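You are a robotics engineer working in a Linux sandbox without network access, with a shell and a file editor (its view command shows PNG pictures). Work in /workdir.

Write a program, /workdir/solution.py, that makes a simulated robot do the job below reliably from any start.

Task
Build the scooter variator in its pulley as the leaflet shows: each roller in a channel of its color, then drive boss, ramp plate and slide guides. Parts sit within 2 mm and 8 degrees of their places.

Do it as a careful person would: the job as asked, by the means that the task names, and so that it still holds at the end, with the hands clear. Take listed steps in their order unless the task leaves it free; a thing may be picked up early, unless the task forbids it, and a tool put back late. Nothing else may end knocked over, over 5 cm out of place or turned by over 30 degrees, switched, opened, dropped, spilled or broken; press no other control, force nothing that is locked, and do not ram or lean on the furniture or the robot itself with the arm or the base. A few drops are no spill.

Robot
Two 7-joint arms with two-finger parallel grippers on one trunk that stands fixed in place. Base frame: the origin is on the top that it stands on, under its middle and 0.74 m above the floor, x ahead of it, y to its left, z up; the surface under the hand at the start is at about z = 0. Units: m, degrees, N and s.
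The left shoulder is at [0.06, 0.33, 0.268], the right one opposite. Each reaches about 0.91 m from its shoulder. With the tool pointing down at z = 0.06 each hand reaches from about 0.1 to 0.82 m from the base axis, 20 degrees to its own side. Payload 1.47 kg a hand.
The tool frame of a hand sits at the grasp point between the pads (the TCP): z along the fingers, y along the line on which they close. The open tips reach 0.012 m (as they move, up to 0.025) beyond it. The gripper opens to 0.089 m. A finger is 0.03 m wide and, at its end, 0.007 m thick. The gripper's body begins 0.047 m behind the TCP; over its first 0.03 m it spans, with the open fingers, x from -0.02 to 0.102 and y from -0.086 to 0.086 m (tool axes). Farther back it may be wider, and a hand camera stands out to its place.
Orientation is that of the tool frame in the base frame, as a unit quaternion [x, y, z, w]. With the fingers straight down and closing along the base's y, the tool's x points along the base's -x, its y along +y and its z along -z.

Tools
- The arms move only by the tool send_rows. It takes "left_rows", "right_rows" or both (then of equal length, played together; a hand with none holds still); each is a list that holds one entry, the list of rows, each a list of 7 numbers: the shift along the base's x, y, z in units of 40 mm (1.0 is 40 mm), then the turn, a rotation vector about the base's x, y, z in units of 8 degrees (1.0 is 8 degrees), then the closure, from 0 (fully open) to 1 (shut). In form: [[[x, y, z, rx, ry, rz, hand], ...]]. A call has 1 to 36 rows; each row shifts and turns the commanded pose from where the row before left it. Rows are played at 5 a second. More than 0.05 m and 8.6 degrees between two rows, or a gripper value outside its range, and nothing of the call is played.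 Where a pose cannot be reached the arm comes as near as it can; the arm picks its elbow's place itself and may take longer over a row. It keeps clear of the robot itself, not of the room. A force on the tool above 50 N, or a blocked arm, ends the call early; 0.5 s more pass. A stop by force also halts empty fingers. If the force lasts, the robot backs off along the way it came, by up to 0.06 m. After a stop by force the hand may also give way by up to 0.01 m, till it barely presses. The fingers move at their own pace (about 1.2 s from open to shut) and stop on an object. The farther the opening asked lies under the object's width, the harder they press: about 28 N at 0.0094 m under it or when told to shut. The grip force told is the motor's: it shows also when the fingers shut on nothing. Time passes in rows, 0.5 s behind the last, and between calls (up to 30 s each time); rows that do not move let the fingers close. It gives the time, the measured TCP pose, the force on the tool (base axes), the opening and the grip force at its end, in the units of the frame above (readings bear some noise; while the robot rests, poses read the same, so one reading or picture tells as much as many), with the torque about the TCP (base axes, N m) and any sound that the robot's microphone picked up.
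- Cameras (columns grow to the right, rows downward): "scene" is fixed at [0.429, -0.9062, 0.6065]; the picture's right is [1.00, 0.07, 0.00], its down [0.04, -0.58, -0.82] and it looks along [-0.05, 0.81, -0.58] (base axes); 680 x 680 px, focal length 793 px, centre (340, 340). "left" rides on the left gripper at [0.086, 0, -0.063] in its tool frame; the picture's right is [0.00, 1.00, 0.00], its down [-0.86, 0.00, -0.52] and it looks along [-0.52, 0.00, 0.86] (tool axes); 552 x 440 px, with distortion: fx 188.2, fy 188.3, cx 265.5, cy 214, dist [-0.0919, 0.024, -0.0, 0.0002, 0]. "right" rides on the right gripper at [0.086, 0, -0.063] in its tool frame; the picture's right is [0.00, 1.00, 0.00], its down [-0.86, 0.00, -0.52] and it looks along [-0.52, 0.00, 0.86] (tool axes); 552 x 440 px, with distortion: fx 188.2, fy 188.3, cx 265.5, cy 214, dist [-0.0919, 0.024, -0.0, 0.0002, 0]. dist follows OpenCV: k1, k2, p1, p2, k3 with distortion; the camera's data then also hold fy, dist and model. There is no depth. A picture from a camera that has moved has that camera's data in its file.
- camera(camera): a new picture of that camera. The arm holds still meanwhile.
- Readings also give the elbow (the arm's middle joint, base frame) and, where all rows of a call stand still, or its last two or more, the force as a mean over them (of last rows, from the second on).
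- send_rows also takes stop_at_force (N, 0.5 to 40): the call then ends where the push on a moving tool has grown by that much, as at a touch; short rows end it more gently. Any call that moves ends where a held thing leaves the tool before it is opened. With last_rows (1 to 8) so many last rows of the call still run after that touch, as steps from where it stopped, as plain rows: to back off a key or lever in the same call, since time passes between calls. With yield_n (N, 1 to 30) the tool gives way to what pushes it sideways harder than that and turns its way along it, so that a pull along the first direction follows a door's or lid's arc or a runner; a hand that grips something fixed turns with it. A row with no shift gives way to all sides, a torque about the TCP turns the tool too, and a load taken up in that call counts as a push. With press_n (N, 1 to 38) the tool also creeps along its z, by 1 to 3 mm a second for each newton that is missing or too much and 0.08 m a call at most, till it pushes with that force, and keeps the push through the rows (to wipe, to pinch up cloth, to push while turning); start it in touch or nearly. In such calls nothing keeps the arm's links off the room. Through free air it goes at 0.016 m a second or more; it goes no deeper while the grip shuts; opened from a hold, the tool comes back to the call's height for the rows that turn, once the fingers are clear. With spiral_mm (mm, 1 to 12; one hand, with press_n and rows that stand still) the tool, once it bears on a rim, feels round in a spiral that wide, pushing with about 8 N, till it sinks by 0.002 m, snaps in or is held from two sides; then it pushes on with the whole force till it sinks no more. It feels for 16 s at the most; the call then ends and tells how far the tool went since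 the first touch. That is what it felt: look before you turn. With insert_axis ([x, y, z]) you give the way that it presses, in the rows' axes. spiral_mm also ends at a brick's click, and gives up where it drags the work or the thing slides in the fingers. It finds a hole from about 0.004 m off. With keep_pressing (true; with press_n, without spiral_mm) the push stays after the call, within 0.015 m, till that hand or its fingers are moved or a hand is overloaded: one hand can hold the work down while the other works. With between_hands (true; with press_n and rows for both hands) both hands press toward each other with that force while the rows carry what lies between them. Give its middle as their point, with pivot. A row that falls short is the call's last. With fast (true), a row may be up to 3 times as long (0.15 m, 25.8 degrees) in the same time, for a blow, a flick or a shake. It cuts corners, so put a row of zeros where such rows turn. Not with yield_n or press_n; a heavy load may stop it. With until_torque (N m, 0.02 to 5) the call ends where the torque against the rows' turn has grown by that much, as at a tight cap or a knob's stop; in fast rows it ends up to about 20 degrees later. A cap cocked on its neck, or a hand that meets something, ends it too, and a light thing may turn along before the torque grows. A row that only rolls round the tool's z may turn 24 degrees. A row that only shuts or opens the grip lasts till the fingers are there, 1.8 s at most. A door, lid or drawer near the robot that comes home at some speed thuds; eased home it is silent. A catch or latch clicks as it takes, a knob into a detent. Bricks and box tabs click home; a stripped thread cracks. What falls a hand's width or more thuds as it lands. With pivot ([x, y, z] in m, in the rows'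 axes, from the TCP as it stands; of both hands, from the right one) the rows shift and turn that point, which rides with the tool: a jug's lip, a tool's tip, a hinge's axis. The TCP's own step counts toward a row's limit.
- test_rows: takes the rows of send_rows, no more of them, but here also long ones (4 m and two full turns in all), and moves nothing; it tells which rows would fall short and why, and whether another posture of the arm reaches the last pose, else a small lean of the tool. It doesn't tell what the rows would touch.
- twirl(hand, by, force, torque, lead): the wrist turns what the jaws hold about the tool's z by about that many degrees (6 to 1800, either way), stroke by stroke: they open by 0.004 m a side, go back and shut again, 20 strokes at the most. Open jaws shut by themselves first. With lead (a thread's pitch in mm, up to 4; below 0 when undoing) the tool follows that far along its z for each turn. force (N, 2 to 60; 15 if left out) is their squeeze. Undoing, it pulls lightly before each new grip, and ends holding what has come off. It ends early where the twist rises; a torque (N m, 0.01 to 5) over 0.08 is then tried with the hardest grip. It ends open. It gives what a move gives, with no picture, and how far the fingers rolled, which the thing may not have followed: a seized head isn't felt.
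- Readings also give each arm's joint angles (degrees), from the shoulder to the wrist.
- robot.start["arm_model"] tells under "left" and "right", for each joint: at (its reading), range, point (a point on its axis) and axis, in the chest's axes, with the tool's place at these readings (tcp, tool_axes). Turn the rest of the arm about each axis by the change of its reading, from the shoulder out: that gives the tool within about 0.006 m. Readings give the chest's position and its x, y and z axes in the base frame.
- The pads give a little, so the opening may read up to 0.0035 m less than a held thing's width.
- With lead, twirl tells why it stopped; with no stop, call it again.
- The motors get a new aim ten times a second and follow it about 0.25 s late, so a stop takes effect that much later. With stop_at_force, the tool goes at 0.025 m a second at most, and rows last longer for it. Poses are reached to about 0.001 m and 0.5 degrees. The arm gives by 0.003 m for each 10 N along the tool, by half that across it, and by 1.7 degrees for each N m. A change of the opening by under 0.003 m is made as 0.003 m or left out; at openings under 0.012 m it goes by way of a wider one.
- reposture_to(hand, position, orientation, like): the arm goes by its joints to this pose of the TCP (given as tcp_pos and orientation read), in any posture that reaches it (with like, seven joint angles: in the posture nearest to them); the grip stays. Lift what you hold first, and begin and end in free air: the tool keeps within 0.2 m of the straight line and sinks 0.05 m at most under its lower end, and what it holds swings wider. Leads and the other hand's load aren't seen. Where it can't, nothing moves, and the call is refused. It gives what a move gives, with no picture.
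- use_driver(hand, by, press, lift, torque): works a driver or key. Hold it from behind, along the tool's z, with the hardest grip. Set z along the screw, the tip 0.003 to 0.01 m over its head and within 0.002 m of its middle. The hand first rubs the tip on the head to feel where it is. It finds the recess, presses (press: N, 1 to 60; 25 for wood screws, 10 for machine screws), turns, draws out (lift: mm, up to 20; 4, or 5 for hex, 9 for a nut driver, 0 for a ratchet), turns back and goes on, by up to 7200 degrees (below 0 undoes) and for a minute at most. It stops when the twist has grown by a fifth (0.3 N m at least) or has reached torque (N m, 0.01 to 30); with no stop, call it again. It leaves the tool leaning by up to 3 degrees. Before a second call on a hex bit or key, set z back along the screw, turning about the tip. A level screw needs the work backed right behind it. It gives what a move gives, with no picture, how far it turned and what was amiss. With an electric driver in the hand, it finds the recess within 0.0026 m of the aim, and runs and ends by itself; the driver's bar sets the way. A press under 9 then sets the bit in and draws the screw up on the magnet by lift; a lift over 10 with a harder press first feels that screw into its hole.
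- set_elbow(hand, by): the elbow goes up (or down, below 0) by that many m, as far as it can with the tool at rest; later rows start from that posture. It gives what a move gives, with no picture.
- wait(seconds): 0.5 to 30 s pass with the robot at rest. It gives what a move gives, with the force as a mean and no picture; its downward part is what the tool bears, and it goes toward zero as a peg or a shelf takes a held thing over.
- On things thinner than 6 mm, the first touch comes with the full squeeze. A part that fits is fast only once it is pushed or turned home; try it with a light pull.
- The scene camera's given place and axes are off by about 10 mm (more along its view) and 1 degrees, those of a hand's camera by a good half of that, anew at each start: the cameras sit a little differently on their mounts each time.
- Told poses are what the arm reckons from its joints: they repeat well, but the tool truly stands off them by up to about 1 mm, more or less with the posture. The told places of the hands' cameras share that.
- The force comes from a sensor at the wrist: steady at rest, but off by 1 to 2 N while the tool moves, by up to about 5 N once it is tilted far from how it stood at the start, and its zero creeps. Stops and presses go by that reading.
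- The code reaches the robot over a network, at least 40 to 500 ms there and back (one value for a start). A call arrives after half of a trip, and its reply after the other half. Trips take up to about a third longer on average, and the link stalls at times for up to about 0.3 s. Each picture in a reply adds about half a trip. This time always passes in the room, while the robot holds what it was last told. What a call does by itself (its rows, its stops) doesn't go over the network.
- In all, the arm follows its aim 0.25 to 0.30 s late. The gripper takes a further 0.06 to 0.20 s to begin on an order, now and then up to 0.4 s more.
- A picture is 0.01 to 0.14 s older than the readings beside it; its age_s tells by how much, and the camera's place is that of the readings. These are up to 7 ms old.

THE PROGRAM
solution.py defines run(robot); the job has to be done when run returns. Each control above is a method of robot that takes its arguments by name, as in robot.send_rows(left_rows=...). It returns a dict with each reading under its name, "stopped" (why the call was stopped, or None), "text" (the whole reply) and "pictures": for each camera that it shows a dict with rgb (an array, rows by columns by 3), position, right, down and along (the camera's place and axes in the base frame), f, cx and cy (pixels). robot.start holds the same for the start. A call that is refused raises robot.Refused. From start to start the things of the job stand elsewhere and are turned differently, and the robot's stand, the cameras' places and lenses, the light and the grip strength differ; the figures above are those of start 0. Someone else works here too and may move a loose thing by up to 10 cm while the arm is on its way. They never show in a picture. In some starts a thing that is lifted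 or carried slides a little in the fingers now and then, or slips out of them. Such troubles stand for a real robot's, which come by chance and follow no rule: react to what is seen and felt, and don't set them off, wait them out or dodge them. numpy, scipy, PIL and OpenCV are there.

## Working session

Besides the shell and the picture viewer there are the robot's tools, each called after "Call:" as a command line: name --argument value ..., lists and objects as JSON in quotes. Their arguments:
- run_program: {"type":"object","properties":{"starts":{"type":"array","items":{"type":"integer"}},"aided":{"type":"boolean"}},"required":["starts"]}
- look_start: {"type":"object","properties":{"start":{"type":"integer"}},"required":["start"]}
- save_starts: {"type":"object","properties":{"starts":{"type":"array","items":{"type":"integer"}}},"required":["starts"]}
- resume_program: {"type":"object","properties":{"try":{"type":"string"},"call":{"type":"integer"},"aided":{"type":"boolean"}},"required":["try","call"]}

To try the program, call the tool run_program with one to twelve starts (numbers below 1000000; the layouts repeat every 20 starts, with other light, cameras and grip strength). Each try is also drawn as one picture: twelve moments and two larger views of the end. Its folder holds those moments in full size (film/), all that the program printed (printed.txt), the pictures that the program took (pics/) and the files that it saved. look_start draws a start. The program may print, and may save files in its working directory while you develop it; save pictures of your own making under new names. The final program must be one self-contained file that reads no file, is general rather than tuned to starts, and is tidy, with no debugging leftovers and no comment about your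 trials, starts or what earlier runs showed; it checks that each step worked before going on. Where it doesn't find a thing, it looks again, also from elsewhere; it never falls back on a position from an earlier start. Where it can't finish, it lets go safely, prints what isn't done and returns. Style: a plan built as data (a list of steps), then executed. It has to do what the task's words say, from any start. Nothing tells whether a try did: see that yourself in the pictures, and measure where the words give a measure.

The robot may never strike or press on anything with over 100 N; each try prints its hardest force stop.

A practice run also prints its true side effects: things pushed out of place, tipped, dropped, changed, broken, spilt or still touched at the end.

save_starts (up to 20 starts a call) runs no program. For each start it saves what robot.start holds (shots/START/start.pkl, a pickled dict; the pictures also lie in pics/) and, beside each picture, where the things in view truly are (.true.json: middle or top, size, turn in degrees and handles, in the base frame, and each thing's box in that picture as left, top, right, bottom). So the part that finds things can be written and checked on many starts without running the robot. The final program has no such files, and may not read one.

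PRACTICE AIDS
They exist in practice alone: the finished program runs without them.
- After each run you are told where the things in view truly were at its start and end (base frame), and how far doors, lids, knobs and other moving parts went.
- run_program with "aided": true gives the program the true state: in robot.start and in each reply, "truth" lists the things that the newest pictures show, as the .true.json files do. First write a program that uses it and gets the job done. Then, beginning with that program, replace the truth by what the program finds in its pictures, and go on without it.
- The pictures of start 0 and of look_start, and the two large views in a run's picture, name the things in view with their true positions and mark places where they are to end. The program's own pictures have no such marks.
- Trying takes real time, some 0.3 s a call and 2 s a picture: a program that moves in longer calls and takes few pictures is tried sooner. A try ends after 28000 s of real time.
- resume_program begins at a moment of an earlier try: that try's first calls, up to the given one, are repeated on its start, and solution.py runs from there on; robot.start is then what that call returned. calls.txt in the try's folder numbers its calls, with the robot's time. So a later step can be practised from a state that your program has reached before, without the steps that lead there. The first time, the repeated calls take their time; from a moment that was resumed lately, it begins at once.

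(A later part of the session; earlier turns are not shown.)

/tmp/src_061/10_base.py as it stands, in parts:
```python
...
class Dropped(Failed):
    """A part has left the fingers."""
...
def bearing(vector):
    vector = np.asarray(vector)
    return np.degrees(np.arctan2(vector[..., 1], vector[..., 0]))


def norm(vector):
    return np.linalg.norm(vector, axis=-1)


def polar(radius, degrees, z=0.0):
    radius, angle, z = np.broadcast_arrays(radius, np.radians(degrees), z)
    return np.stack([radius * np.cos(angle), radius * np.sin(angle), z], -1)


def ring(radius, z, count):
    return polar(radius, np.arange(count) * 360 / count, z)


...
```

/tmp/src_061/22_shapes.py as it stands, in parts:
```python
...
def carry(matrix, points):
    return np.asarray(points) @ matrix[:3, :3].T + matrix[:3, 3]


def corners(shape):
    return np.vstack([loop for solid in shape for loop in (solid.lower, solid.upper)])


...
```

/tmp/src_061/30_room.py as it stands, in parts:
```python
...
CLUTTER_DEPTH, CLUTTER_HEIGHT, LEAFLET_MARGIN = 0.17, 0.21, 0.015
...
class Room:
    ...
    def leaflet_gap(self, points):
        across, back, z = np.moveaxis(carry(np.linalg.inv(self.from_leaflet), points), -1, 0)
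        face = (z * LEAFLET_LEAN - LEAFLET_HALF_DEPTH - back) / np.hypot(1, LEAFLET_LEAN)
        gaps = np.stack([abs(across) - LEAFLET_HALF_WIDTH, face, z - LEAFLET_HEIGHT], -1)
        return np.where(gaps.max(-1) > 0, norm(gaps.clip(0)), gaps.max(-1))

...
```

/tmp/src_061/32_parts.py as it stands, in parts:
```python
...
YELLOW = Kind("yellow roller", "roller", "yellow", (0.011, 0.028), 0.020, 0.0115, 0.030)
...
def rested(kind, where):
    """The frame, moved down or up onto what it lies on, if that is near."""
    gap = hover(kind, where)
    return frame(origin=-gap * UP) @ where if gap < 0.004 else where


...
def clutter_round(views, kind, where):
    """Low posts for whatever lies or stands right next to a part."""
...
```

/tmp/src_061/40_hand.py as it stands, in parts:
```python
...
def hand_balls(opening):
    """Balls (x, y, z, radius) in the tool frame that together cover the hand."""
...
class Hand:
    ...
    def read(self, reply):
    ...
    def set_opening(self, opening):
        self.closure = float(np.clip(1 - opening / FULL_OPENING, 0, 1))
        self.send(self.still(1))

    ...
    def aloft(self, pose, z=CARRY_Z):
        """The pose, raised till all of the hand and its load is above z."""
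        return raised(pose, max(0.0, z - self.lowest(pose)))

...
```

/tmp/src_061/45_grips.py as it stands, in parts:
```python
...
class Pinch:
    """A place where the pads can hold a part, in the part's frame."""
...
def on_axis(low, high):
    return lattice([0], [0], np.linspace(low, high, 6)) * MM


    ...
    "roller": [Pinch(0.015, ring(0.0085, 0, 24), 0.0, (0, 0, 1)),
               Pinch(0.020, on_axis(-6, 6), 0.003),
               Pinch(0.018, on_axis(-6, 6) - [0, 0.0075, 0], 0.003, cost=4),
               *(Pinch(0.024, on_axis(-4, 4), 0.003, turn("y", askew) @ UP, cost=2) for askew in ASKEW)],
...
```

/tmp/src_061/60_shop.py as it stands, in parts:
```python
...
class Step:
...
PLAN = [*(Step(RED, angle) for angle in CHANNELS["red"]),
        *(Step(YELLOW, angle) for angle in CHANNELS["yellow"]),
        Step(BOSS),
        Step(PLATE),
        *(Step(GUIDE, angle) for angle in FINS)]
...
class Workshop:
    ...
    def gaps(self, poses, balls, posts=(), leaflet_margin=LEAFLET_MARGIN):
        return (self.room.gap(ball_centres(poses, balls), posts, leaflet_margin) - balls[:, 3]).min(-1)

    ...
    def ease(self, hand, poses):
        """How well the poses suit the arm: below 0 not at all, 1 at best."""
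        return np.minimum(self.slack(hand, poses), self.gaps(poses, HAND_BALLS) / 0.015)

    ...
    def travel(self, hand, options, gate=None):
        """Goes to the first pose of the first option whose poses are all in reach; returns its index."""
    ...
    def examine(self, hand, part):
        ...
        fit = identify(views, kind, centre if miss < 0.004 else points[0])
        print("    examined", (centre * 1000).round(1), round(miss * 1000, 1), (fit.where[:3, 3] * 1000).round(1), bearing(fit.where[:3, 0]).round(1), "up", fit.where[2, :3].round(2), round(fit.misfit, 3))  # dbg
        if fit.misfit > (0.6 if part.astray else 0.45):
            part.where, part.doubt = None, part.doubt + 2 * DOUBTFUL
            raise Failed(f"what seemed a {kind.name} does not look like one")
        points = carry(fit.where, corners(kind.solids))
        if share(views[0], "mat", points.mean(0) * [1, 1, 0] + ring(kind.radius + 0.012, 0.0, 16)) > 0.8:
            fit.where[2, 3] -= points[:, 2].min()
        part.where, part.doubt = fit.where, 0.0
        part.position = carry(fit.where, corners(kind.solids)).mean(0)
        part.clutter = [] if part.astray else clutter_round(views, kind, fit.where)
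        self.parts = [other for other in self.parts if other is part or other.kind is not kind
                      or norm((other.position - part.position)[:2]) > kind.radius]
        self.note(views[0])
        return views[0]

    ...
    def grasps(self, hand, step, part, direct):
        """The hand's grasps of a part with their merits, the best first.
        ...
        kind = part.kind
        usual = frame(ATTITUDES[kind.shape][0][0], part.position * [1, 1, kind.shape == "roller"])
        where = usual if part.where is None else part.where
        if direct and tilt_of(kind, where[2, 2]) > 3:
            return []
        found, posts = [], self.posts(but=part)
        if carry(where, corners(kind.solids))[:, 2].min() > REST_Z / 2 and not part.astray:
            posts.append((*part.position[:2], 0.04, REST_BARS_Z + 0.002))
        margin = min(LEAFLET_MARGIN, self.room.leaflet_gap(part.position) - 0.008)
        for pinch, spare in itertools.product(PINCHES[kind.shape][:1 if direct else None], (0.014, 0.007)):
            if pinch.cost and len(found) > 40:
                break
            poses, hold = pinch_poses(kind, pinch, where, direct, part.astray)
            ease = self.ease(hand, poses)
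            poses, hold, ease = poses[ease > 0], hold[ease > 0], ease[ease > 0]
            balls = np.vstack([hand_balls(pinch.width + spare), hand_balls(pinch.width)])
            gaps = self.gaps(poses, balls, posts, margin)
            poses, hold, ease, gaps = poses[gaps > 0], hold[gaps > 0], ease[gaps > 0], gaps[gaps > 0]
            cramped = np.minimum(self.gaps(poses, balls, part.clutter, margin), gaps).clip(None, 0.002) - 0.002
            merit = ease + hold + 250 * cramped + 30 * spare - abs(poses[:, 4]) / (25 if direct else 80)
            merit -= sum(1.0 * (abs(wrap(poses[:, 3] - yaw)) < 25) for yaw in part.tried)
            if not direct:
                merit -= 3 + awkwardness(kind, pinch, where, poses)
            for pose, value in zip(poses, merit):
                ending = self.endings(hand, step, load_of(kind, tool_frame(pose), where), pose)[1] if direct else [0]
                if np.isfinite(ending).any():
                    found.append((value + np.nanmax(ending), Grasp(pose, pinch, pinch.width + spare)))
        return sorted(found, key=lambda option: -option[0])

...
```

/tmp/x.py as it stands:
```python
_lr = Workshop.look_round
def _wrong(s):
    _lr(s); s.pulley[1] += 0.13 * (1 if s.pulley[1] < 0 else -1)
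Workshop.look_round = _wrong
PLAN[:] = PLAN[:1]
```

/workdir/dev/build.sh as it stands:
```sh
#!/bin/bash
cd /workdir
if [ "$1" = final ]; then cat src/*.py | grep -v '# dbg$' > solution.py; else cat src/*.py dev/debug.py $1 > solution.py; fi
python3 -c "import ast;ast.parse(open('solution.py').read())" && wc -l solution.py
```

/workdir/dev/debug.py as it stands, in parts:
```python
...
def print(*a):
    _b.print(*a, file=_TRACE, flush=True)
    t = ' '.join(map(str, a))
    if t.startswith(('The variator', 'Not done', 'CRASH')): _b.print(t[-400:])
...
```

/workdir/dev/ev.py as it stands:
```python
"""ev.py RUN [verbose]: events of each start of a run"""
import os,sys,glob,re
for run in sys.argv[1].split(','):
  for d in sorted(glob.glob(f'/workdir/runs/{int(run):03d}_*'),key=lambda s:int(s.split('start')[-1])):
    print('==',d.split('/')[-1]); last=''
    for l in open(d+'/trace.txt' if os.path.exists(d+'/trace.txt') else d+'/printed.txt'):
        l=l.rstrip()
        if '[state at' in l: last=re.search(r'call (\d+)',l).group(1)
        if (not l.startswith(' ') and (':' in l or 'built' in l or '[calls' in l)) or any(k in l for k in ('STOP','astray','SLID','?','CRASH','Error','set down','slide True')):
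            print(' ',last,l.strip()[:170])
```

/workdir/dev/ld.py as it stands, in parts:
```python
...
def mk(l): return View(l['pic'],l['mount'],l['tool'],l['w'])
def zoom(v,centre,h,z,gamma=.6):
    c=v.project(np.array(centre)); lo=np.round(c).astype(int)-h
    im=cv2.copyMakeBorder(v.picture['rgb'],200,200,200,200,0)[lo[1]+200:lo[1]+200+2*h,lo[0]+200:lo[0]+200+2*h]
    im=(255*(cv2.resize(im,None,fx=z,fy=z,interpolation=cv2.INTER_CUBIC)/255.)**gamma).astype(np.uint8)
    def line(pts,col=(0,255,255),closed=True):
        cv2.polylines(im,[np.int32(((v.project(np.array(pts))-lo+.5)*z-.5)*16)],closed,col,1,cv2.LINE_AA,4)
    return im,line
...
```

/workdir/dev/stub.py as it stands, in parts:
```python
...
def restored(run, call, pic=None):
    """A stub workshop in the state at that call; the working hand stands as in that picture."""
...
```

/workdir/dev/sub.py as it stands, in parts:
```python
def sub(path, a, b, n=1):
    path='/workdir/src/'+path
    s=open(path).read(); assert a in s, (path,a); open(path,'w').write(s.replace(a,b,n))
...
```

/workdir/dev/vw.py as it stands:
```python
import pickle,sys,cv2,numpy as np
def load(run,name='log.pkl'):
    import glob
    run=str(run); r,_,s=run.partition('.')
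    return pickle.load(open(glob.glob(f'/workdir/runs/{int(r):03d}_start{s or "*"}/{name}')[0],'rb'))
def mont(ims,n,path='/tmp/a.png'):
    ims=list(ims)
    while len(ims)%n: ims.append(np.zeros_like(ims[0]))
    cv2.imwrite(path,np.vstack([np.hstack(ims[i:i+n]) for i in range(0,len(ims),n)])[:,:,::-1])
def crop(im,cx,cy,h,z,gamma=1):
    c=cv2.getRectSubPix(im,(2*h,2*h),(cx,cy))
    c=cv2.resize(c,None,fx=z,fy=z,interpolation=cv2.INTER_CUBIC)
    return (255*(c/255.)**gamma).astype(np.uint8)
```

```bash
cd /workdir && cat > /tmp/t1.py <<'E'
exec(open('/workdir/dev/stub.py').read())
s=restored('61.123',745,103); L=load('61.123')
part=[p for p in s.parts if p.kind is YELLOW and abs(p.position[0]-.218)<.01][0]
views=[mk(L[103]),mk(L[104])]
part.clutter=clutter_round(views,YELLOW,part.where)
print(part.where[:3,3],len(part.clutter))
h=s.hands[0]; step=Step(YELLOW,300)
G=s.grasps(h,step,part,False)
print(len(G))
def cg(g):
    balls=np.vstack([hand_balls(g.opening),hand_balls(g.pinch.width)])
    return s.gaps(g.pose[None],balls,part.clutter)[0]
for m,g in G[:12]: print(round(m,2),g.pose.round(3),g.pinch.width,round(g.opening,3),round(cg(g)*1000,1))
print()
for m,g in [x for x in G if cg(x[1])>0][:12]: print(round(m,2),g.pose.round(3),g.pinch.width,round(g.opening,3),round(cg(g)*1000,1))
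ims=[]
for v in views:
    im,line=zoom(v,part.position,70,4)
    for x,y,r,z in part.clutter: line(ring(r,0.008,6)+[x,y,0])
    ims.append(im)
mont(ims,2)
E
python3 /tmp/t1.py
```

```text
[0.21844439 0.34371445 0.00948051] 156
436
-3.41 [  0.227   0.344   0.03  180.    -22.   ] 0.02 0.034 -4.4
-3.44 [  0.226   0.34    0.03  150.    -22.   ] 0.02 0.034 -5.2
-3.47 [  0.226   0.34    0.03  150.    -22.   ] 0.02 0.027 -4.5
-3.48 [  0.226   0.348   0.03  210.    -22.   ] 0.02 0.034 -5.2
-3.51 [  0.227   0.344   0.03  180.    -22.   ] 0.02 0.027 -4.0
-3.6 [  0.218   0.344   0.034 150.    -22.   ] 0.02 0.034 0.2
-3.61 [  0.226   0.348   0.03  210.    -22.   ] 0.02 0.027 -4.9
-3.64 [  0.227   0.348   0.033 210.    -22.   ] 0.02 0.034 -4.8
-3.67 [  0.223   0.351   0.03  240.    -22.   ] 0.02 0.034 -4.5
-3.7 [  0.227   0.339   0.033 150.    -22.   ] 0.02 0.034 -5.2
-3.71 [  0.227   0.349   0.035 210.    -22.   ] 0.02 0.034 -3.9
-3.71 [  0.231   0.351   0.031 210.    -22.   ] 0.02 0.034 -4.4

-3.6 [  0.218   0.344   0.034 150.    -22.   ] 0.02 0.034 0.2
-3.81 [  0.218   0.344   0.034 150.    -22.   ] 0.02 0.027 0.2
```

View /tmp/a.png

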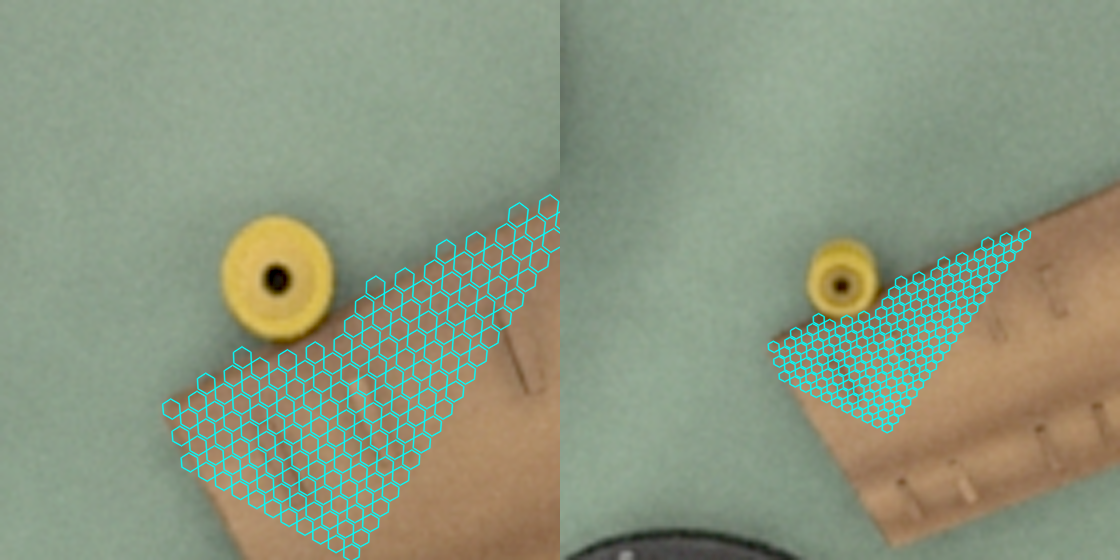

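```bash
cd /workdir && cat > /tmp/t2.py <<'E'
exec(open('/workdir/dev/ld.py').read())
L=load('61.123'); last=None
for i,l in enumerate(L):
    for t in l['truth'] or []:
        if t['name']=='drive boss':
            c=np.array(t['centre'])
            if last is None or norm(c-last[1])>0.002: print(i,l['tag'],l['side'],l['call'],c,t.get('tilt'),l['tool'][:3,3].round(3),'prev seen',last and last[0])
            last=(i,c)
E
python3 /tmp/t2.py; cat runs/061_start123/printed.txt | head -20
```

```text
0 look_round left 2 [0.137 0.172 0.025] 0 [0.37  0.522 0.33 ] prev seen None
55 review right 369 [0.117 0.107 0.025] 0 [0.204 0.132 0.111] prev seen 54
Not done: yellow roller at 300 degrees, drive boss, ramp plate, slide guide at 30 degrees, slide guide at 150 degrees, slide guide at 270 degrees
```

```bash
cd /workdir && grep -n "pic 53 " -A22 runs/061_start123/trace.txt | cut -c1-200; sed -n 355,372p runs/061_start123/calls.txt | cut -c1-200; cat > /tmp/t2.py <<'E'
exec(open('/workdir/dev/ld.py').read())
E=load('61.123','elbow.pkl')
for c,side,pose,e,m,j in E:
    if 352<=c<=370: print(c,side,pose.round(3),e.round(2))
E
python3 /tmp/t2.py
```

```text
173:    [pic 53 examine]
174-    hypotheses [(0, 0.258), (0, 0.239), (0, 0.283), (1, 0.123), (2, 0.172), (2, 0.19), (2, 0.173), (2, 0.19), (2, 0.176), (2, 0.171), (2, 0.191)]
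175-    hovers [-0.3, 0.6, -1.1, -1.5, -3.0, -0.5, -2.7, -0.1, -3.2, -2.8, -0.1]
176-    tilted 7.1 0.093
177-    examined [219.2 342.8   9.3] 0.1 [219. 343.   6.] 0.0 up [0. 0. 1.] 0.123
178-    choices [(-5.5, [0.22, 0.34], 'right', False), (-6.1, [0.22, 0.34], 'left', False)]
179-    [unreach] right [  0.228   0.338   0.028 330.     50.   ] 6 right hand would fall short: row 1, 2, 3, 4, 5, 6 (row 1: the arm would meet the other arm; short by 0.214 m and 44.0 degrees; anoth
180-    [unreach] right [  0.223   0.34    0.03  330.     36.   ] 6 right hand would fall short: row 1, 2, 3, 4, 5, 6 (row 1: the arm would meet the other arm; short by 0.215 m and 43.0 degrees; anoth
181-    [pic 54 pick]
182-    again [-0.   0.  -0.2] 0.424 grasp [120. -22.] 0.02 0.034
183-yellow roller at 300 degrees: the fingers met something beside the yellow roller
184-    [unreach] right [  0.252   0.326   0.16  340.      0.   ] 5 right hand would fall short: row 4, 5 (row 4: the arm would meet the other arm; short by 0.109 m and 29.0 degrees; no clear posture 
185-    [unreach] right [  0.247   0.317   0.22  320.      0.   ] 5 right hand would fall short: row 4, 5 (row 4: the arm would meet the other arm; short by 0.119 m and 30.0 degrees; no clear posture 
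186-    [unreach] right [  0.252   0.326   0.16  340.      0.   ] 5 right hand would fall short: row 4, 5 (row 4: the arm would meet the other arm; short by 0.109 m and 29.0 degrees; no clear posture 
187-    [unreach] right [  0.252   0.326   0.16  340.      0.   ] 5 right hand would fall short: row 4, 5 (row 4: the arm would meet the other arm; short by 0.111 m and 30.0 degrees; no clear posture 
188-    [unreach] right [  0.247   0.317   0.22  320.      0.   ] 5 right hand would fall short: row 4, 5 (row 4: the arm would meet the other arm; short by 0.119 m and 30.0 degrees; no clear posture 
189-    [unreach] right [  0.247   0.317   0.22  320.      0.   ] 5 right hand would fall short: row 4, 5 (row 4: the arm would meet the other arm; short by 0.121 m and 31.0 degrees; no clear posture 
190-    [pic 55 review]
191-    pulley [-0.04 -0.05  0.03  0.  ] 120.0
192-yellow roller at 300 degrees
193-    [state at call 369, cpu 51]
194-    choices [(-6.1, [0.22, 0.34], 'left', False), (-8.0, [0.22, 0.34], 'right', False)]
195-    [pic 56 examine]
355 588.1 s send_rows
356 588.4 s test_rows
357 588.7 s test_rows
358 589.0 s test_rows
359 589.3 s test_rows
360 589.6 s test_rows
361 589.9 s test_rows
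362 590.2 s test_rows
363 592.7 s send_rows
364 594.9 s reposture_to
365 597.4 s send_rows
366 598.7 s reposture_to
367 599.0 s camera
368 599.9 s test_rows
369 603.0 s send_rows
370 606.0 s send_rows
371 607.4 s reposture_to
372 610.5 s send_rows
353 right [  0.224   0.335   0.049 120.012 -22.287] [ 0.28 -0.15  0.37]
354 right [  0.224   0.336   0.038 119.891 -21.831] [ 0.27 -0.14  0.36]
355 right [  0.224   0.335   0.099 119.999 -21.857] [ 0.27 -0.16  0.39]
356 right [  0.224   0.335   0.149 119.959 -21.759] [ 0.26 -0.16  0.41]
357 right [  0.224   0.335   0.149 119.861 -21.748] [ 0.26 -0.16  0.41]
365 right [  0.217   0.232   0.129 160.319 -10.98 ] [ 0.28 -0.21  0.43]
366 right [  0.217   0.232   0.129 160.545 -11.096] [ 0.14 -0.17  0.5 ]
367 right [   0.204    0.132    0.11  -160.19     0.093] [ 0.11 -0.23  0.54]
368 right [   0.204    0.132    0.111 -160.19     0.093] [ 0.1  -0.23  0.54]
```

```bash
cd /workdir && cat > /tmp/e.py <<'E'
exec(open('/workdir/dev/sub.py').read())
sub('60_shop.py','''            merit = ease + hold + 250 * cramped + 30 * spare - abs(poses[:, 4]) / (25 if direct else 80)
''','''            merit = ease + hold + wary * cramped + 30 * spare - abs(poses[:, 4]) / (25 if direct else 80)
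''')
sub('60_shop.py','''        margin = min(LEAFLET_MARGIN, self.room.leaflet_gap(part.position) - 0.008)
''','''        margin = min(LEAFLET_MARGIN, self.room.leaflet_gap(part.position) - 0.008)
        wary = 250 * (1 + (not direct) + 2 * len(part.tried) * (not part.astray))
''')
sub('60_shop.py','''        part.where, part.doubt = fit.where, 0.0
        part.position = carry(fit.where, corners(kind.solids)).mean(0)
        part.clutter = [] if part.astray else clutter_round(views, kind, fit.where)
''','''        part.where, part.doubt = rested(kind, fit.where), 0.0
        part.position = carry(part.where, corners(kind.solids)).mean(0)
        part.clutter = [] if part.astray else clutter_round(views, kind, fit.where)
''')
E
python3 /tmp/e.py; sed -i 's/^part.clutter=/part.where=rested(YELLOW,part.where); part.clutter=/' /tmp/t1.py; python3 /tmp/t1.py; cat src/10_base.py | sed -n 1,200p
```

```text
[0.21844439 0.34371445 0.00752   ] 156
308
-4.4 [  0.218   0.344   0.034 150.    -22.   ] 0.02 0.034 -0.0
-4.61 [  0.218   0.344   0.034 150.    -22.   ] 0.02 0.027 -0.0
-4.69 [  0.217   0.345   0.03  150.    -22.   ] 0.02 0.034 -1.0
-4.9 [  0.217   0.345   0.03  150.    -22.   ] 0.02 0.027 -1.0
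-4.96 [  0.219   0.343   0.037 150.    -22.   ] 0.02 0.034 -0.9
-5.03 [  0.218   0.344   0.032 150.    -22.   ] 0.02 0.034 -1.7
-5.17 [  0.227   0.349   0.033 210.    -22.   ] 0.02 0.034 -3.9
-5.17 [  0.219   0.343   0.037 150.    -22.   ] 0.02 0.027 -0.9
-5.19 [  0.222   0.342   0.03  150.    -22.   ] 0.02 0.034 -3.7
-5.24 [  0.218   0.344   0.032 150.    -22.   ] 0.02 0.027 -1.7
-5.29 [  0.227   0.348   0.031 210.    -22.   ] 0.02 0.027 -4.3
-5.31 [  0.231   0.351   0.031 210.    -22.   ] 0.02 0.034 -3.7

"""Builds the scooter variator: rollers, drive boss, ramp plate, slide guides.

The hand cameras find every part by fitting its shape to the pictures; the pulley's colour
marks calibrate them. Lengths are in metres, angles in degrees, all in the base frame.
"""
import itertools
from collections import Counter
from contextlib import suppress
from copy import copy
from dataclasses import dataclass, field, replace
from functools import cached_property

import cv2
import numpy as np
from scipy.ndimage import map_coordinates
from scipy.optimize import least_squares
from scipy.spatial.transform import Rotation

MM = 0.001
UP = np.array([0.0, 0.0, 1.0])
HANDS = ("left", "right")


class Failed(Exception):
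    """A step could not be carried out."""


class NoWay(Failed):
    """A hand cannot get where it should."""


class Dropped(Failed):
    """A part has left the fingers."""


# ---------------------------------------------------------------- geometry

def turn(axis, degrees):
    """Rotation matrix (or a stack of them) about the axis 'x', 'y' or 'z'."""
    angle = np.radians(np.asarray(degrees, float))
    k = "xyz".index(axis)
    i, j = (k + 1) % 3, (k + 2) % 3
    matrix = np.zeros(angle.shape + (3, 3))
    matrix[..., k, k] = 1
    matrix[..., i, i] = matrix[..., j, j] = np.cos(angle)
    matrix[..., j, i] = np.sin(angle)
    matrix[..., i, j] = -np.sin(angle)
    return matrix


def wrap(degrees, period=360):
    return (degrees + period / 2) % period - period / 2


def bearing(vector):
    vector = np.asarray(vector)
    return np.degrees(np.arctan2(vector[..., 1], vector[..., 0]))


def norm(vector):
    return np.linalg.norm(vector, axis=-1)


def polar(radius, degrees, z=0.0):
    radius, angle, z = np.broadcast_arrays(radius, np.radians(degrees), z)
    return np.stack([radius * np.cos(angle), radius * np.sin(angle), z], -1)


def ring(radius, z, count):
    return polar(radius, np.arange(count) * 360 / count, z)


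def lattice(*axes):
    """All combinations of the values on the axes, one to a row."""
    return np.stack(np.meshgrid(*axes, indexing="ij"), -1).reshape(-1, len(axes)).astype(float)


def span(half, step):
    return np.arange(-half, half + step / 2, step)


def placed(points, spots):
    """The points, set down at each spot (x, y, yaw)."""
    spots = np.asarray(spots, float)
    return points @ np.swapaxes(turn("z", spots[..., 2]), -1, -2) + (spots * [1, 1, 0])[..., None, :]
```

```bash
cd /workdir && cat > /tmp/e.py <<'E'
exec(open('/workdir/dev/sub.py').read())
sub('45_grips.py','''               Pinch(0.020, on_axis(-6, 6), 0.003),
''','''               Pinch(0.020, on_axis(-6, 6), 0.003, headings=tuple(range(0, 360, 15))),
''')
E
python3 /tmp/e.py; time python3 /tmp/t1.py; cat dev/x_drop.py; dev/res.sh 61.123 231
```

```text
[0.21844439 0.34371445 0.00752   ] 156
634
-4.4 [  0.218   0.344   0.034 150.    -22.   ] 0.02 0.034 -0.0
-4.61 [  0.218   0.344   0.034 150.    -22.   ] 0.02 0.027 -0.0
-4.69 [  0.217   0.345   0.03  150.    -22.   ] 0.02 0.034 -1.0
-4.9 [  0.217   0.345   0.03  150.    -22.   ] 0.02 0.027 -1.0
-4.96 [  0.219   0.343   0.037 150.    -22.   ] 0.02 0.034 -0.9
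-5.03 [  0.218   0.344   0.032 150.    -22.   ] 0.02 0.034 -1.7
-5.17 [  0.227   0.349   0.033 210.    -22.   ] 0.02 0.034 -3.9
-5.17 [  0.219   0.343   0.037 150.    -22.   ] 0.02 0.027 -0.9
-5.19 [  0.222   0.342   0.03  150.    -22.   ] 0.02 0.034 -3.7
-5.21 [  0.218   0.344   0.032 165.    -22.   ] 0.02 0.034 -2.3
-5.24 [  0.218   0.344   0.032 150.    -22.   ] 0.02 0.027 -1.7
-5.24 [  0.227   0.346   0.031 195.    -22.   ] 0.02 0.034 -4.4

_seat = Workshop.seat
_DROPPED = set()
def _dropping_seat(s, hand, step):
    rng = np.random.default_rng(int(abs(s.pulley[0]) * 1e6) + PLAN.index(step))
    if step in _DROPPED or rng.random() > _ODDS.get(step.kind.shape, 0):
        _DROPPED.add(step)
        return _seat(s, hand, step)
    _DROPPED.add(step)
    poses, merit = s.endings(hand, step, hand.load, hand.pose)
    order = [i for i in np.argsort(-merit) if np.isfinite(merit[i])]
    off = s.sector(step)[:3, :3] @ [rng.uniform(-0.012, 0.012), rng.uniform(-0.016, 0.016), 0]
    off = np.r_[off, rng.uniform(-25, 25), 0]
    s.travel(hand, [[hand.aloft(poses[i] + off)] for i in order])
    print('    TEST DROP?', step, (off[:2] * 1000).round())
    hand.load = None
    hand.set_opening(hand.opening + 0.01)
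    raise Dropped('test drop')
Workshop.seat = _dropping_seat
_ODDS = dict(roller=0.5, guide=0.5)
2135 solution.py
real	0m1.536s
user	0m1.377s
sys	0m0.354s
```

Call:
resume_program --try "061_start123" --call 231 --aided true

```text
start 123: the program ran to its end; ended at 991 s after 363 calls; force stops 0; side effects: none; picture: runs/062_start123/film.png
truly, at the start (base frame, m): red roller middle [0.301, 0.407, 0.02], turned -124.0 degrees; yellow roller middle [0.272, 0.364, 0.02], turned -124.0 degrees; red roller middle [0.242, 0.321, 0.02], turned -124.0 degrees; yellow roller middle [0.346, 0.376, 0.02], turned -124.0 degrees; red roller middle [0.316, 0.333, 0.02], turned -124.0 degrees; yellow roller middle [0.287, 0.29, 0.02], turned -124.0 degrees; drive boss middle [0.137, 0.172, 0.025], turned -111.0 degrees; ramp plate middle [0.293, -0.032, 0.01], turned 76.0 degrees; slide guide middle [0.198, -0.203, 0.008], turned 44.0 degrees; slide guide middle [0.273, -0.13, 0.008], turned -86.0 degrees; slide guide middle [0.149, 0.089, 0.008], turned 92.0 degrees; leaflet middle [0.561, 0.18, 0.133], turned -108.0 degrees; roller rest middle [0.294, 0.348, 0.007], turned -124.0 degrees; variator pulley middle [0.255, 0.15, 0.035], turned -90.0 degrees
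truly, at the end (base frame, m): drive boss middle [0.254, 0.151, 0.041], turned -79.0 degrees; ramp plate middle [0.255, 0.151, 0.055], turned 151.0 degrees; slide guide middle [0.278, 0.11, 0.056], turned -60.0 degrees; slide guide middle [0.209, 0.15, 0.056], turned -179.0 degrees; slide guide middle [0.278, 0.191, 0.056], turned 60.0 degrees; variator pulley middle [0.255, 0.15, 0.035], turned -89.0 degrees; roller rest middle [0.294, 0.348, 0.007], turned -124.0 degrees; leaflet middle [0.561, 0.18, 0.133], turned -108.0 degrees
The variator is built.
```

```bash
cd /workdir && python3 dev/ev.py 62 | cut -c1-200; cat > dev/x_drop3.py <<'E'
_seat = Workshop.seat
_DROPPED = set()
def _dropping_seat(s, hand, step):
    rng = np.random.default_rng(int(abs(s.pulley[0]) * 1e7) + PLAN.index(step))
    if step in _DROPPED or rng.random() > _ODDS.get(step.kind.shape, 0):
        _DROPPED.add(step)
        return _seat(s, hand, step)
    _DROPPED.add(step)
    offs = [np.r_[polar(rng.uniform(0.0, 0.08), bearing(s.pulley[:2] - hand.pose[:2]) + rng.uniform(-70, 70)), rng.uniform(-40, 40), 0] for _ in range(5)]
    s.travel(hand, [[hand.aloft(hand.pose + off)] for off in offs if s.ease(hand, hand.pose + off) > 0] or [[hand.pose]])
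    print('    TEST DROP?', step, hand.pose.round(3))
    hand.load = None
    hand.set_opening(hand.opening + 0.01)
    raise Dropped('test drop')
Workshop.seat = _dropping_seat
E
cat dev/x_drop3.py > /tmp/x.py; echo '_ODDS=dict(guide=0.4,boss=0.4,plate=0.3,roller=0.6)' >> /tmp/x.py; dev/build.sh /tmp/x.py
```

```text
== 062_start123
  234 set down [  0.36    0.448   0.027 270.     54.   ] [-0.   0.2  0.1]
  263 set down [  0.42    0.45    0.027 270.     54.   ] [0.8 0.3 0.2]
  322 drive boss: the drive boss has moved
  322 boss on pulley? [ 1.1 -4.1 37.4] [-3. -9.] 12
  535 The variator is built.
  535 [calls 594]
2145 solution.py
```

Call:
run_program --starts '[140,141,142,143,144,145,146,147]' --aided true

```text
start 140: the program ran to its end; ended at 2804 s after 1836 calls; force stops 0; side effects: none; picture: runs/063_start140/film.png
truly, at the start (base frame, m): red roller middle [0.218, 0.021, 0.02], turned -48.0 degrees; yellow roller middle [0.253, -0.018, 0.02], turned -48.0 degrees; red roller middle [0.288, -0.056, 0.02], turned -48.0 degrees; yellow roller middle [0.258, 0.057, 0.02], turned -48.0 degrees; red roller middle [0.293, 0.019, 0.02], turned -48.0 degrees; yellow roller middle [0.328, -0.02, 0.02], turned -48.0 degrees; drive boss middle [0.48, -0.143, 0.025], turned 144.0 degrees; ramp plate middle [0.562, -0.293, 0.01], turned -159.0 degrees; slide guide middle [0.22, -0.14, 0.008], turned 153.0 degrees; slide guide middle [0.261, -0.301, 0.008], turned 139.0 degrees; slide guide middle [0.463, -0.434, 0.008], turned -175.0 degrees; leaflet middle [0.622, -0.009, 0.133], turned -44.0 degrees; variator pulley middle [0.357, -0.209, 0.035], turned -45.0 degrees; roller rest middle [0.273, 0.0, 0.007], turned -48.0 degrees
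truly, at the end (base frame, m): drive boss middle [0.357, -0.207, 0.041], turned 127.0 degrees; ramp plate middle [0.357, -0.207, 0.055], turned -162.0 degrees; slide guide middle [0.343, -0.163, 0.056], turned 107.0 degrees; slide guide middle [0.298, -0.276, 0.009], turned 174.0 degrees; slide guide middle [0.325, -0.242, 0.056], turned -132.0 degrees; variator pulley middle [0.357, -0.208, 0.035], turned -43.0 degrees; roller rest middle [0.273, 0.0, 0.007], turned -48.0 degrees; leaflet middle [0.622, -0.009, 0.133], turned -44.0 degrees
Not done: slide guide at 270 degrees

start 141: the program ran to its end; ended at 1108 s after 678 calls; force stops 0; side effects: none; picture: runs/063_start141/film.png
truly, at the start (base frame, m): red roller middle [0.284, 0.388, 0.02], turned -81.0 degrees; yellow roller middle [0.293, 0.336, 0.02], turned -81.0 degrees; red roller middle [0.301, 0.285, 0.02], turned -81.0 degrees; yellow roller middle [0.337, 0.396, 0.02], turned -81.0 degrees; red roller middle [0.346, 0.345, 0.02], turned -81.0 degrees; yellow roller middle [0.354, 0.294, 0.02], turned -81.0 degrees; drive boss middle [0.194, 0.342, 0.025], turned 83.0 degrees; ramp plate middle [0.201, -0.089, 0.01], turned -13.0 degrees; slide guide middle [0.332, -0.052, 0.008], turned -63.0 degrees; slide guide middle [0.109, 0.11, 0.008], turned -12.0 degrees; slide guide middle [0.311, -0.246, 0.008], turned 101.0 degrees; leaflet middle [0.578, 0.161, 0.133], turned -101.0 degrees; variator pulley middle [0.255, 0.15, 0.035], turned -90.0 degrees; roller rest middle [0.319, 0.34, 0.007], turned -81.0 degrees
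truly, at the end (base frame, m): drive boss middle [0.255, 0.15, 0.041], turned -68.0 degrees; ramp plate middle [0.255, 0.15, 0.055], turned 29.0 degrees; slide guide middle [0.278, 0.189, 0.056], turned 59.0 degrees; slide guide middle [0.277, 0.109, 0.056], turned -61.0 degrees; slide guide middle [0.208, 0.151, 0.056], turned 179.0 degrees; variator pulley middle [0.254, 0.15, 0.035], turned -91.0 degrees; roller rest middle [0.32, 0.341, 0.007], turned -80.0 degrees; leaflet middle [0.578, 0.161, 0.133], turned -101.0 degrees
The variator is built.

start 142: the program ran to its end; ended at 1426 s after 896 calls; force stops 0; side effects: none; picture: runs/063_start142/film.png
truly, at the start (base frame, m): red roller middle [0.21, 0.414, 0.02], turned -79.0 degrees; yellow roller middle [0.22, 0.363, 0.02], turned -79.0 degrees; red roller middle [0.23, 0.312, 0.02], turned -79.0 degrees; yellow roller middle [0.263, 0.424, 0.02], turned -79.0 degrees; red roller middle [0.273, 0.373, 0.02], turned -79.0 degrees; yellow roller middle [0.283, 0.322, 0.02], turned -79.0 degrees; drive boss middle [0.23, -0.156, 0.025], turned 84.0 degrees; ramp plate middle [0.312, -0.039, 0.01], turned 153.0 degrees; slide guide middle [0.179, 0.133, 0.008], turned 66.0 degrees; slide guide middle [0.199, 0.043, 0.008], turned -18.0 degrees; slide guide middle [0.278, -0.251, 0.008], turned 161.0 degrees; roller rest middle [0.247, 0.367, 0.007], turned -79.0 degrees; leaflet middle [0.596, 0.228, 0.133], turned -75.0 degrees; variator pulley middle [0.305, 0.15, 0.035], turned -90.0 degrees
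truly, at the end (base frame, m): yellow roller middle [0.28, 0.136, 0.036], turned 30.0 degrees; drive boss middle [0.305, 0.151, 0.041], turned 113.0 degrees; ramp plate middle [0.304, 0.151, 0.055], turned 150.0 degrees; slide guide middle [0.328, 0.11, 0.056], turned -60.0 degrees; slide guide middle [0.327, 0.19, 0.056], turned 60.0 degrees; slide guide middle [0.259, 0.151, 0.056], turned 180.0 degrees; variator pulley middle [0.305, 0.151, 0.035], turned -90.0 degrees; leaflet middle [0.596, 0.228, 0.133], turned -75.0 degrees; roller rest middle [0.247, 0.368, 0.007], turned -79.0 degrees
The variator is built.

start 143: the program ran to its end; ended at 1630 s after 855 calls; force stops 0; side effects: none; picture: runs/063_start143/film.png
truly, at the start (base frame, m): red roller middle [0.301, 0.407, 0.02], turned -124.0 degrees; yellow roller middle [0.271, 0.364, 0.02], turned -124.0 degrees; red roller middle [0.242, 0.321, 0.02], turned -124.0 degrees; yellow roller middle [0.345, 0.376, 0.02], turned -124.0 degrees; red roller middle [0.316, 0.333, 0.02], turned -124.0 degrees; yellow roller middle [0.287, 0.29, 0.02], turned -124.0 degrees; drive boss middle [0.136, 0.172, 0.025], turned -111.0 degrees; ramp plate middle [0.293, -0.032, 0.01], turned 76.0 degrees; slide guide middle [0.198, -0.203, 0.008], turned 44.0 degrees; slide guide middle [0.273, -0.13, 0.008], turned -86.0 degrees; slide guide middle [0.149, 0.089, 0.008], turned 92.0 degrees; leaflet middle [0.561, 0.18, 0.133], turned -108.0 degrees; variator pulley middle [0.255, 0.15, 0.035], turned -90.0 degrees; roller rest middle [0.293, 0.348, 0.007], turned -124.0 degrees
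truly, at the end (base frame, m): drive boss middle [0.256, 0.15, 0.041], turned -155.0 degrees; ramp plate middle [0.256, 0.15, 0.055], turned 149.0 degrees; slide guide middle [0.278, 0.11, 0.056], turned -59.0 degrees; slide guide middle [0.279, 0.189, 0.056], turned 60.0 degrees; slide guide middle [0.209, 0.15, 0.056], turned 179.0 degrees; variator pulley middle [0.256, 0.15, 0.035], turned -90.0 degrees; roller rest middle [0.293, 0.348, 0.007], turned -124.0 degrees; leaflet middle [0.561, 0.18, 0.133], turned -108.0 degrees
The variator is built.

start 144: the program ran to its end; ended at 1151 s after 767 calls; force stops 0; side effects: none; picture: runs/063_start144/film.png
truly, at the start (base frame, m): red roller middle [0.196, 0.397, 0.02], turned -73.0 degrees; yellow roller middle [0.211, 0.348, 0.02], turned -73.0 degrees; red roller middle [0.227, 0.298, 0.02], turned -73.0 degrees; yellow roller middle [0.247, 0.414, 0.02], turned -73.0 degrees; red roller middle [0.263, 0.364, 0.02], turned -73.0 degrees; yellow roller middle [0.278, 0.314, 0.02], turned -73.0 degrees; drive boss middle [0.215, -0.177, 0.025], turned 13.0 degrees; ramp plate middle [0.128, -0.044, 0.01], turned 108.0 degrees; slide guide middle [0.422, 0.237, 0.008], turned -110.0 degrees; slide guide middle [0.152, 0.111, 0.008], turned -99.0 degrees; slide guide middle [0.233, -0.003, 0.008], turned 24.0 degrees; leaflet middle [0.583, 0.168, 0.133], turned -97.0 degrees; variator pulley middle [0.255, 0.15, 0.035], turned -90.0 degrees
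truly, at the end (base frame, m): red roller middle [0.229, 0.164, 0.036], turned -28.0 degrees; drive boss middle [0.255, 0.151, 0.041], turned 45.0 degrees; ramp plate middle [0.255, 0.151, 0.055], turned 152.0 degrees; slide guide middle [0.276, 0.191, 0.056], turned 62.0 degrees; slide guide middle [0.208, 0.149, 0.056], turned -178.0 degrees; slide guide middle [0.28, 0.111, 0.056], turned -58.0 degrees; variator pulley middle [0.255, 0.151, 0.035], turned -88.0 degrees; roller rest middle [0.237, 0.356, 0.007], turned -73.0 degrees; leaflet middle [0.583, 0.168, 0.133], turned -97.0 degrees
The variator is built.

start 145: the program ran to its end; ended at 1971 s after 1097 calls; force stops 0; side effects: none; picture: runs/063_start145/film.png
truly, at the start (base frame, m): red roller middle [0.141, -0.056, 0.02], turned -41.0 degrees; yellow roller middle [0.18, -0.091, 0.02], turned -41.0 degrees; red roller middle [0.219, -0.125, 0.02], turned -41.0 degrees; yellow roller middle [0.177, -0.016, 0.02], turned -41.0 degrees; red roller middle [0.216, -0.05, 0.02], turned -41.0 degrees; yellow roller middle [0.254, -0.085, 0.02], turned -41.0 degrees; drive boss middle [0.275, -0.273, 0.025], turned 54.0 degrees; ramp plate middle [0.416, -0.412, 0.01], turned 43.0 degrees; slide guide middle [0.496, -0.246, 0.008], turned -96.0 degrees; slide guide middle [0.247, -0.173, 0.008], turned -42.0 degrees; slide guide middle [0.473, -0.198, 0.008], turned -79.0 degrees; leaflet middle [0.539, -0.024, 0.133], turned -38.0 degrees; roller rest middle [0.198, -0.071, 0.007], turned -41.0 degrees; variator pulley middle [0.357, -0.209, 0.035], turned -45.0 degrees
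truly, at the end (base frame, m): red roller middle [0.33, -0.218, 0.036], turned 19.0 degrees; yellow roller middle [0.335, -0.19, 0.036], turned -41.0 degrees; red roller middle [0.379, -0.228, 0.036], turned 139.0 degrees; yellow roller middle [0.352, -0.237, 0.036], turned -101.0 degrees; red roller middle [0.363, -0.18, 0.036], turned -101.0 degrees; yellow roller middle [0.385, -0.199, 0.036], turned -161.0 degrees; drive boss middle [0.357, -0.209, 0.041], turned 39.0 degrees; ramp plate middle [0.357, -0.208, 0.055], turned 79.0 degrees; slide guide middle [0.342, -0.165, 0.056], turned 108.0 degrees; slide guide middle [0.327, -0.243, 0.056], turned -130.0 degrees; slide guide middle [0.402, -0.217, 0.056], turned -11.0 degrees; variator pulley middle [0.357, -0.208, 0.035], turned -41.0 degrees; leaflet middle [0.539, -0.024, 0.133], turned -38.0 degrees; roller rest middle [0.198, -0.071, 0.007], turned -41.0 degrees
The variator is built.

start 146: the program ran to its end; ended at 1691 s after 1139 calls; force stops 0; side effects: none; picture: runs/063_start146/film.png
truly, at the start (base frame, m): red roller middle [0.225, 0.348, 0.02], turned -87.0 degrees; yellow roller middle [0.227, 0.296, 0.02], turned -87.0 degrees; red roller middle [0.23, 0.244, 0.02], turned -87.0 degrees; yellow roller middle [0.279, 0.35, 0.02], turned -87.0 degrees; red roller middle [0.281, 0.299, 0.02], turned -87.0 degrees; yellow roller middle [0.284, 0.247, 0.02], turned -87.0 degrees; drive boss middle [0.091, 0.163, 0.025], turned 152.0 degrees; ramp plate middle [0.27, -0.165, 0.01], turned 91.0 degrees; slide guide middle [0.316, -0.046, 0.008], turned 146.0 degrees; slide guide middle [0.342, 0.102, 0.008], turned -87.0 degrees; slide guide middle [0.098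, 0.028, 0.008], turned -52.0 degrees; leaflet middle [0.528, 0.024, 0.133], turned -81.0 degrees; variator pulley middle [0.205, 0.1, 0.035], turned -90.0 degrees; roller rest middle [0.254, 0.297, 0.007], turned -87.0 degrees
truly, at the end (base frame, m): red roller middle [0.506, 0.361, 0.01], turned -13.0 degrees; yellow roller middle [0.227, 0.296, 0.02], turned -87.0 degrees; red roller middle [0.23, 0.116, 0.036], turned -150.0 degrees; yellow roller middle [0.279, 0.35, 0.02], turned -87.0 degrees; red roller middle [0.18, 0.114, 0.036], turned 152.0 degrees; yellow roller middle [0.284, 0.247, 0.02], turned -87.0 degrees; drive boss middle [0.091, 0.163, 0.025], turned 152.0 degrees; ramp plate middle [0.27, -0.165, 0.01], turned 91.0 degrees; slide guide middle [0.316, -0.046, 0.008], turned 146.0 degrees; slide guide middle [0.342, 0.102, 0.008], turned -87.0 degrees; slide guide middle [0.098, 0.028, 0.008], turned -52.0 degrees; variator pulley middle [0.205, 0.1, 0.035], turned -88.0 degrees; roller rest middle [0.254, 0.297, 0.007], turned -87.0 degrees; leaflet middle [0.528, 0.024, 0.133], turned -81.0 degrees
Not done: red roller at 240 degrees, yellow roller at 60 degrees, yellow roller at 180 degrees, yellow roller at 300 degrees, drive boss, ramp plate, slide guide at 30 degrees, slide guide at 150 degrees, slide guide at 270 degrees

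start 147: the program ran to its end; ended at 1253 s after 776 calls; force stops 0; side effects: none; picture: runs/063_start147/film.png
truly, at the start (base frame, m): red roller middle [0.46, 0.454, 0.02], turned -103.0 degrees; yellow roller middle [0.448, 0.403, 0.02], turned -103.0 degrees; red roller middle [0.436, 0.353, 0.02], turned -103.0 degrees; yellow roller middle [0.512, 0.441, 0.02], turned -103.0 degrees; red roller middle [0.5, 0.391, 0.02], turned -103.0 degrees; yellow roller middle [0.488, 0.34, 0.02], turned -103.0 degrees; drive boss middle [0.115, -0.122, 0.025], turned -38.0 degrees; ramp plate middle [0.29, 0.049, 0.01], turned 109.0 degrees; slide guide middle [0.169, -0.053, 0.008], turned 8.0 degrees; slide guide middle [0.165, 0.142, 0.008], turned 131.0 degrees; slide guide middle [0.164, 0.19, 0.008], turned -104.0 degrees; leaflet middle [0.491, -0.054, 0.133], turned -133.0 degrees; variator pulley middle [0.357, 0.209, 0.035], turned -135.0 degrees; roller rest middle [0.474, 0.396, 0.007], turned -103.0 degrees
truly, at the end (base frame, m): drive boss middle [0.357, 0.209, 0.041], turned 36.0 degrees; ramp plate middle [0.357, 0.209, 0.055], turned 104.0 degrees; slide guide middle [0.325, 0.242, 0.056], turned 134.0 degrees; slide guide middle [0.344, 0.164, 0.056], turned -106.0 degrees; slide guide middle [0.402, 0.22, 0.056], turned 15.0 degrees; variator pulley middle [0.357, 0.209, 0.035], turned -135.0 degrees; roller rest middle [0.474, 0.396, 0.007], turned -103.0 degrees; leaflet middle [0.491, -0.054, 0.133], turned -133.0 degrees
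The variator is built.
```

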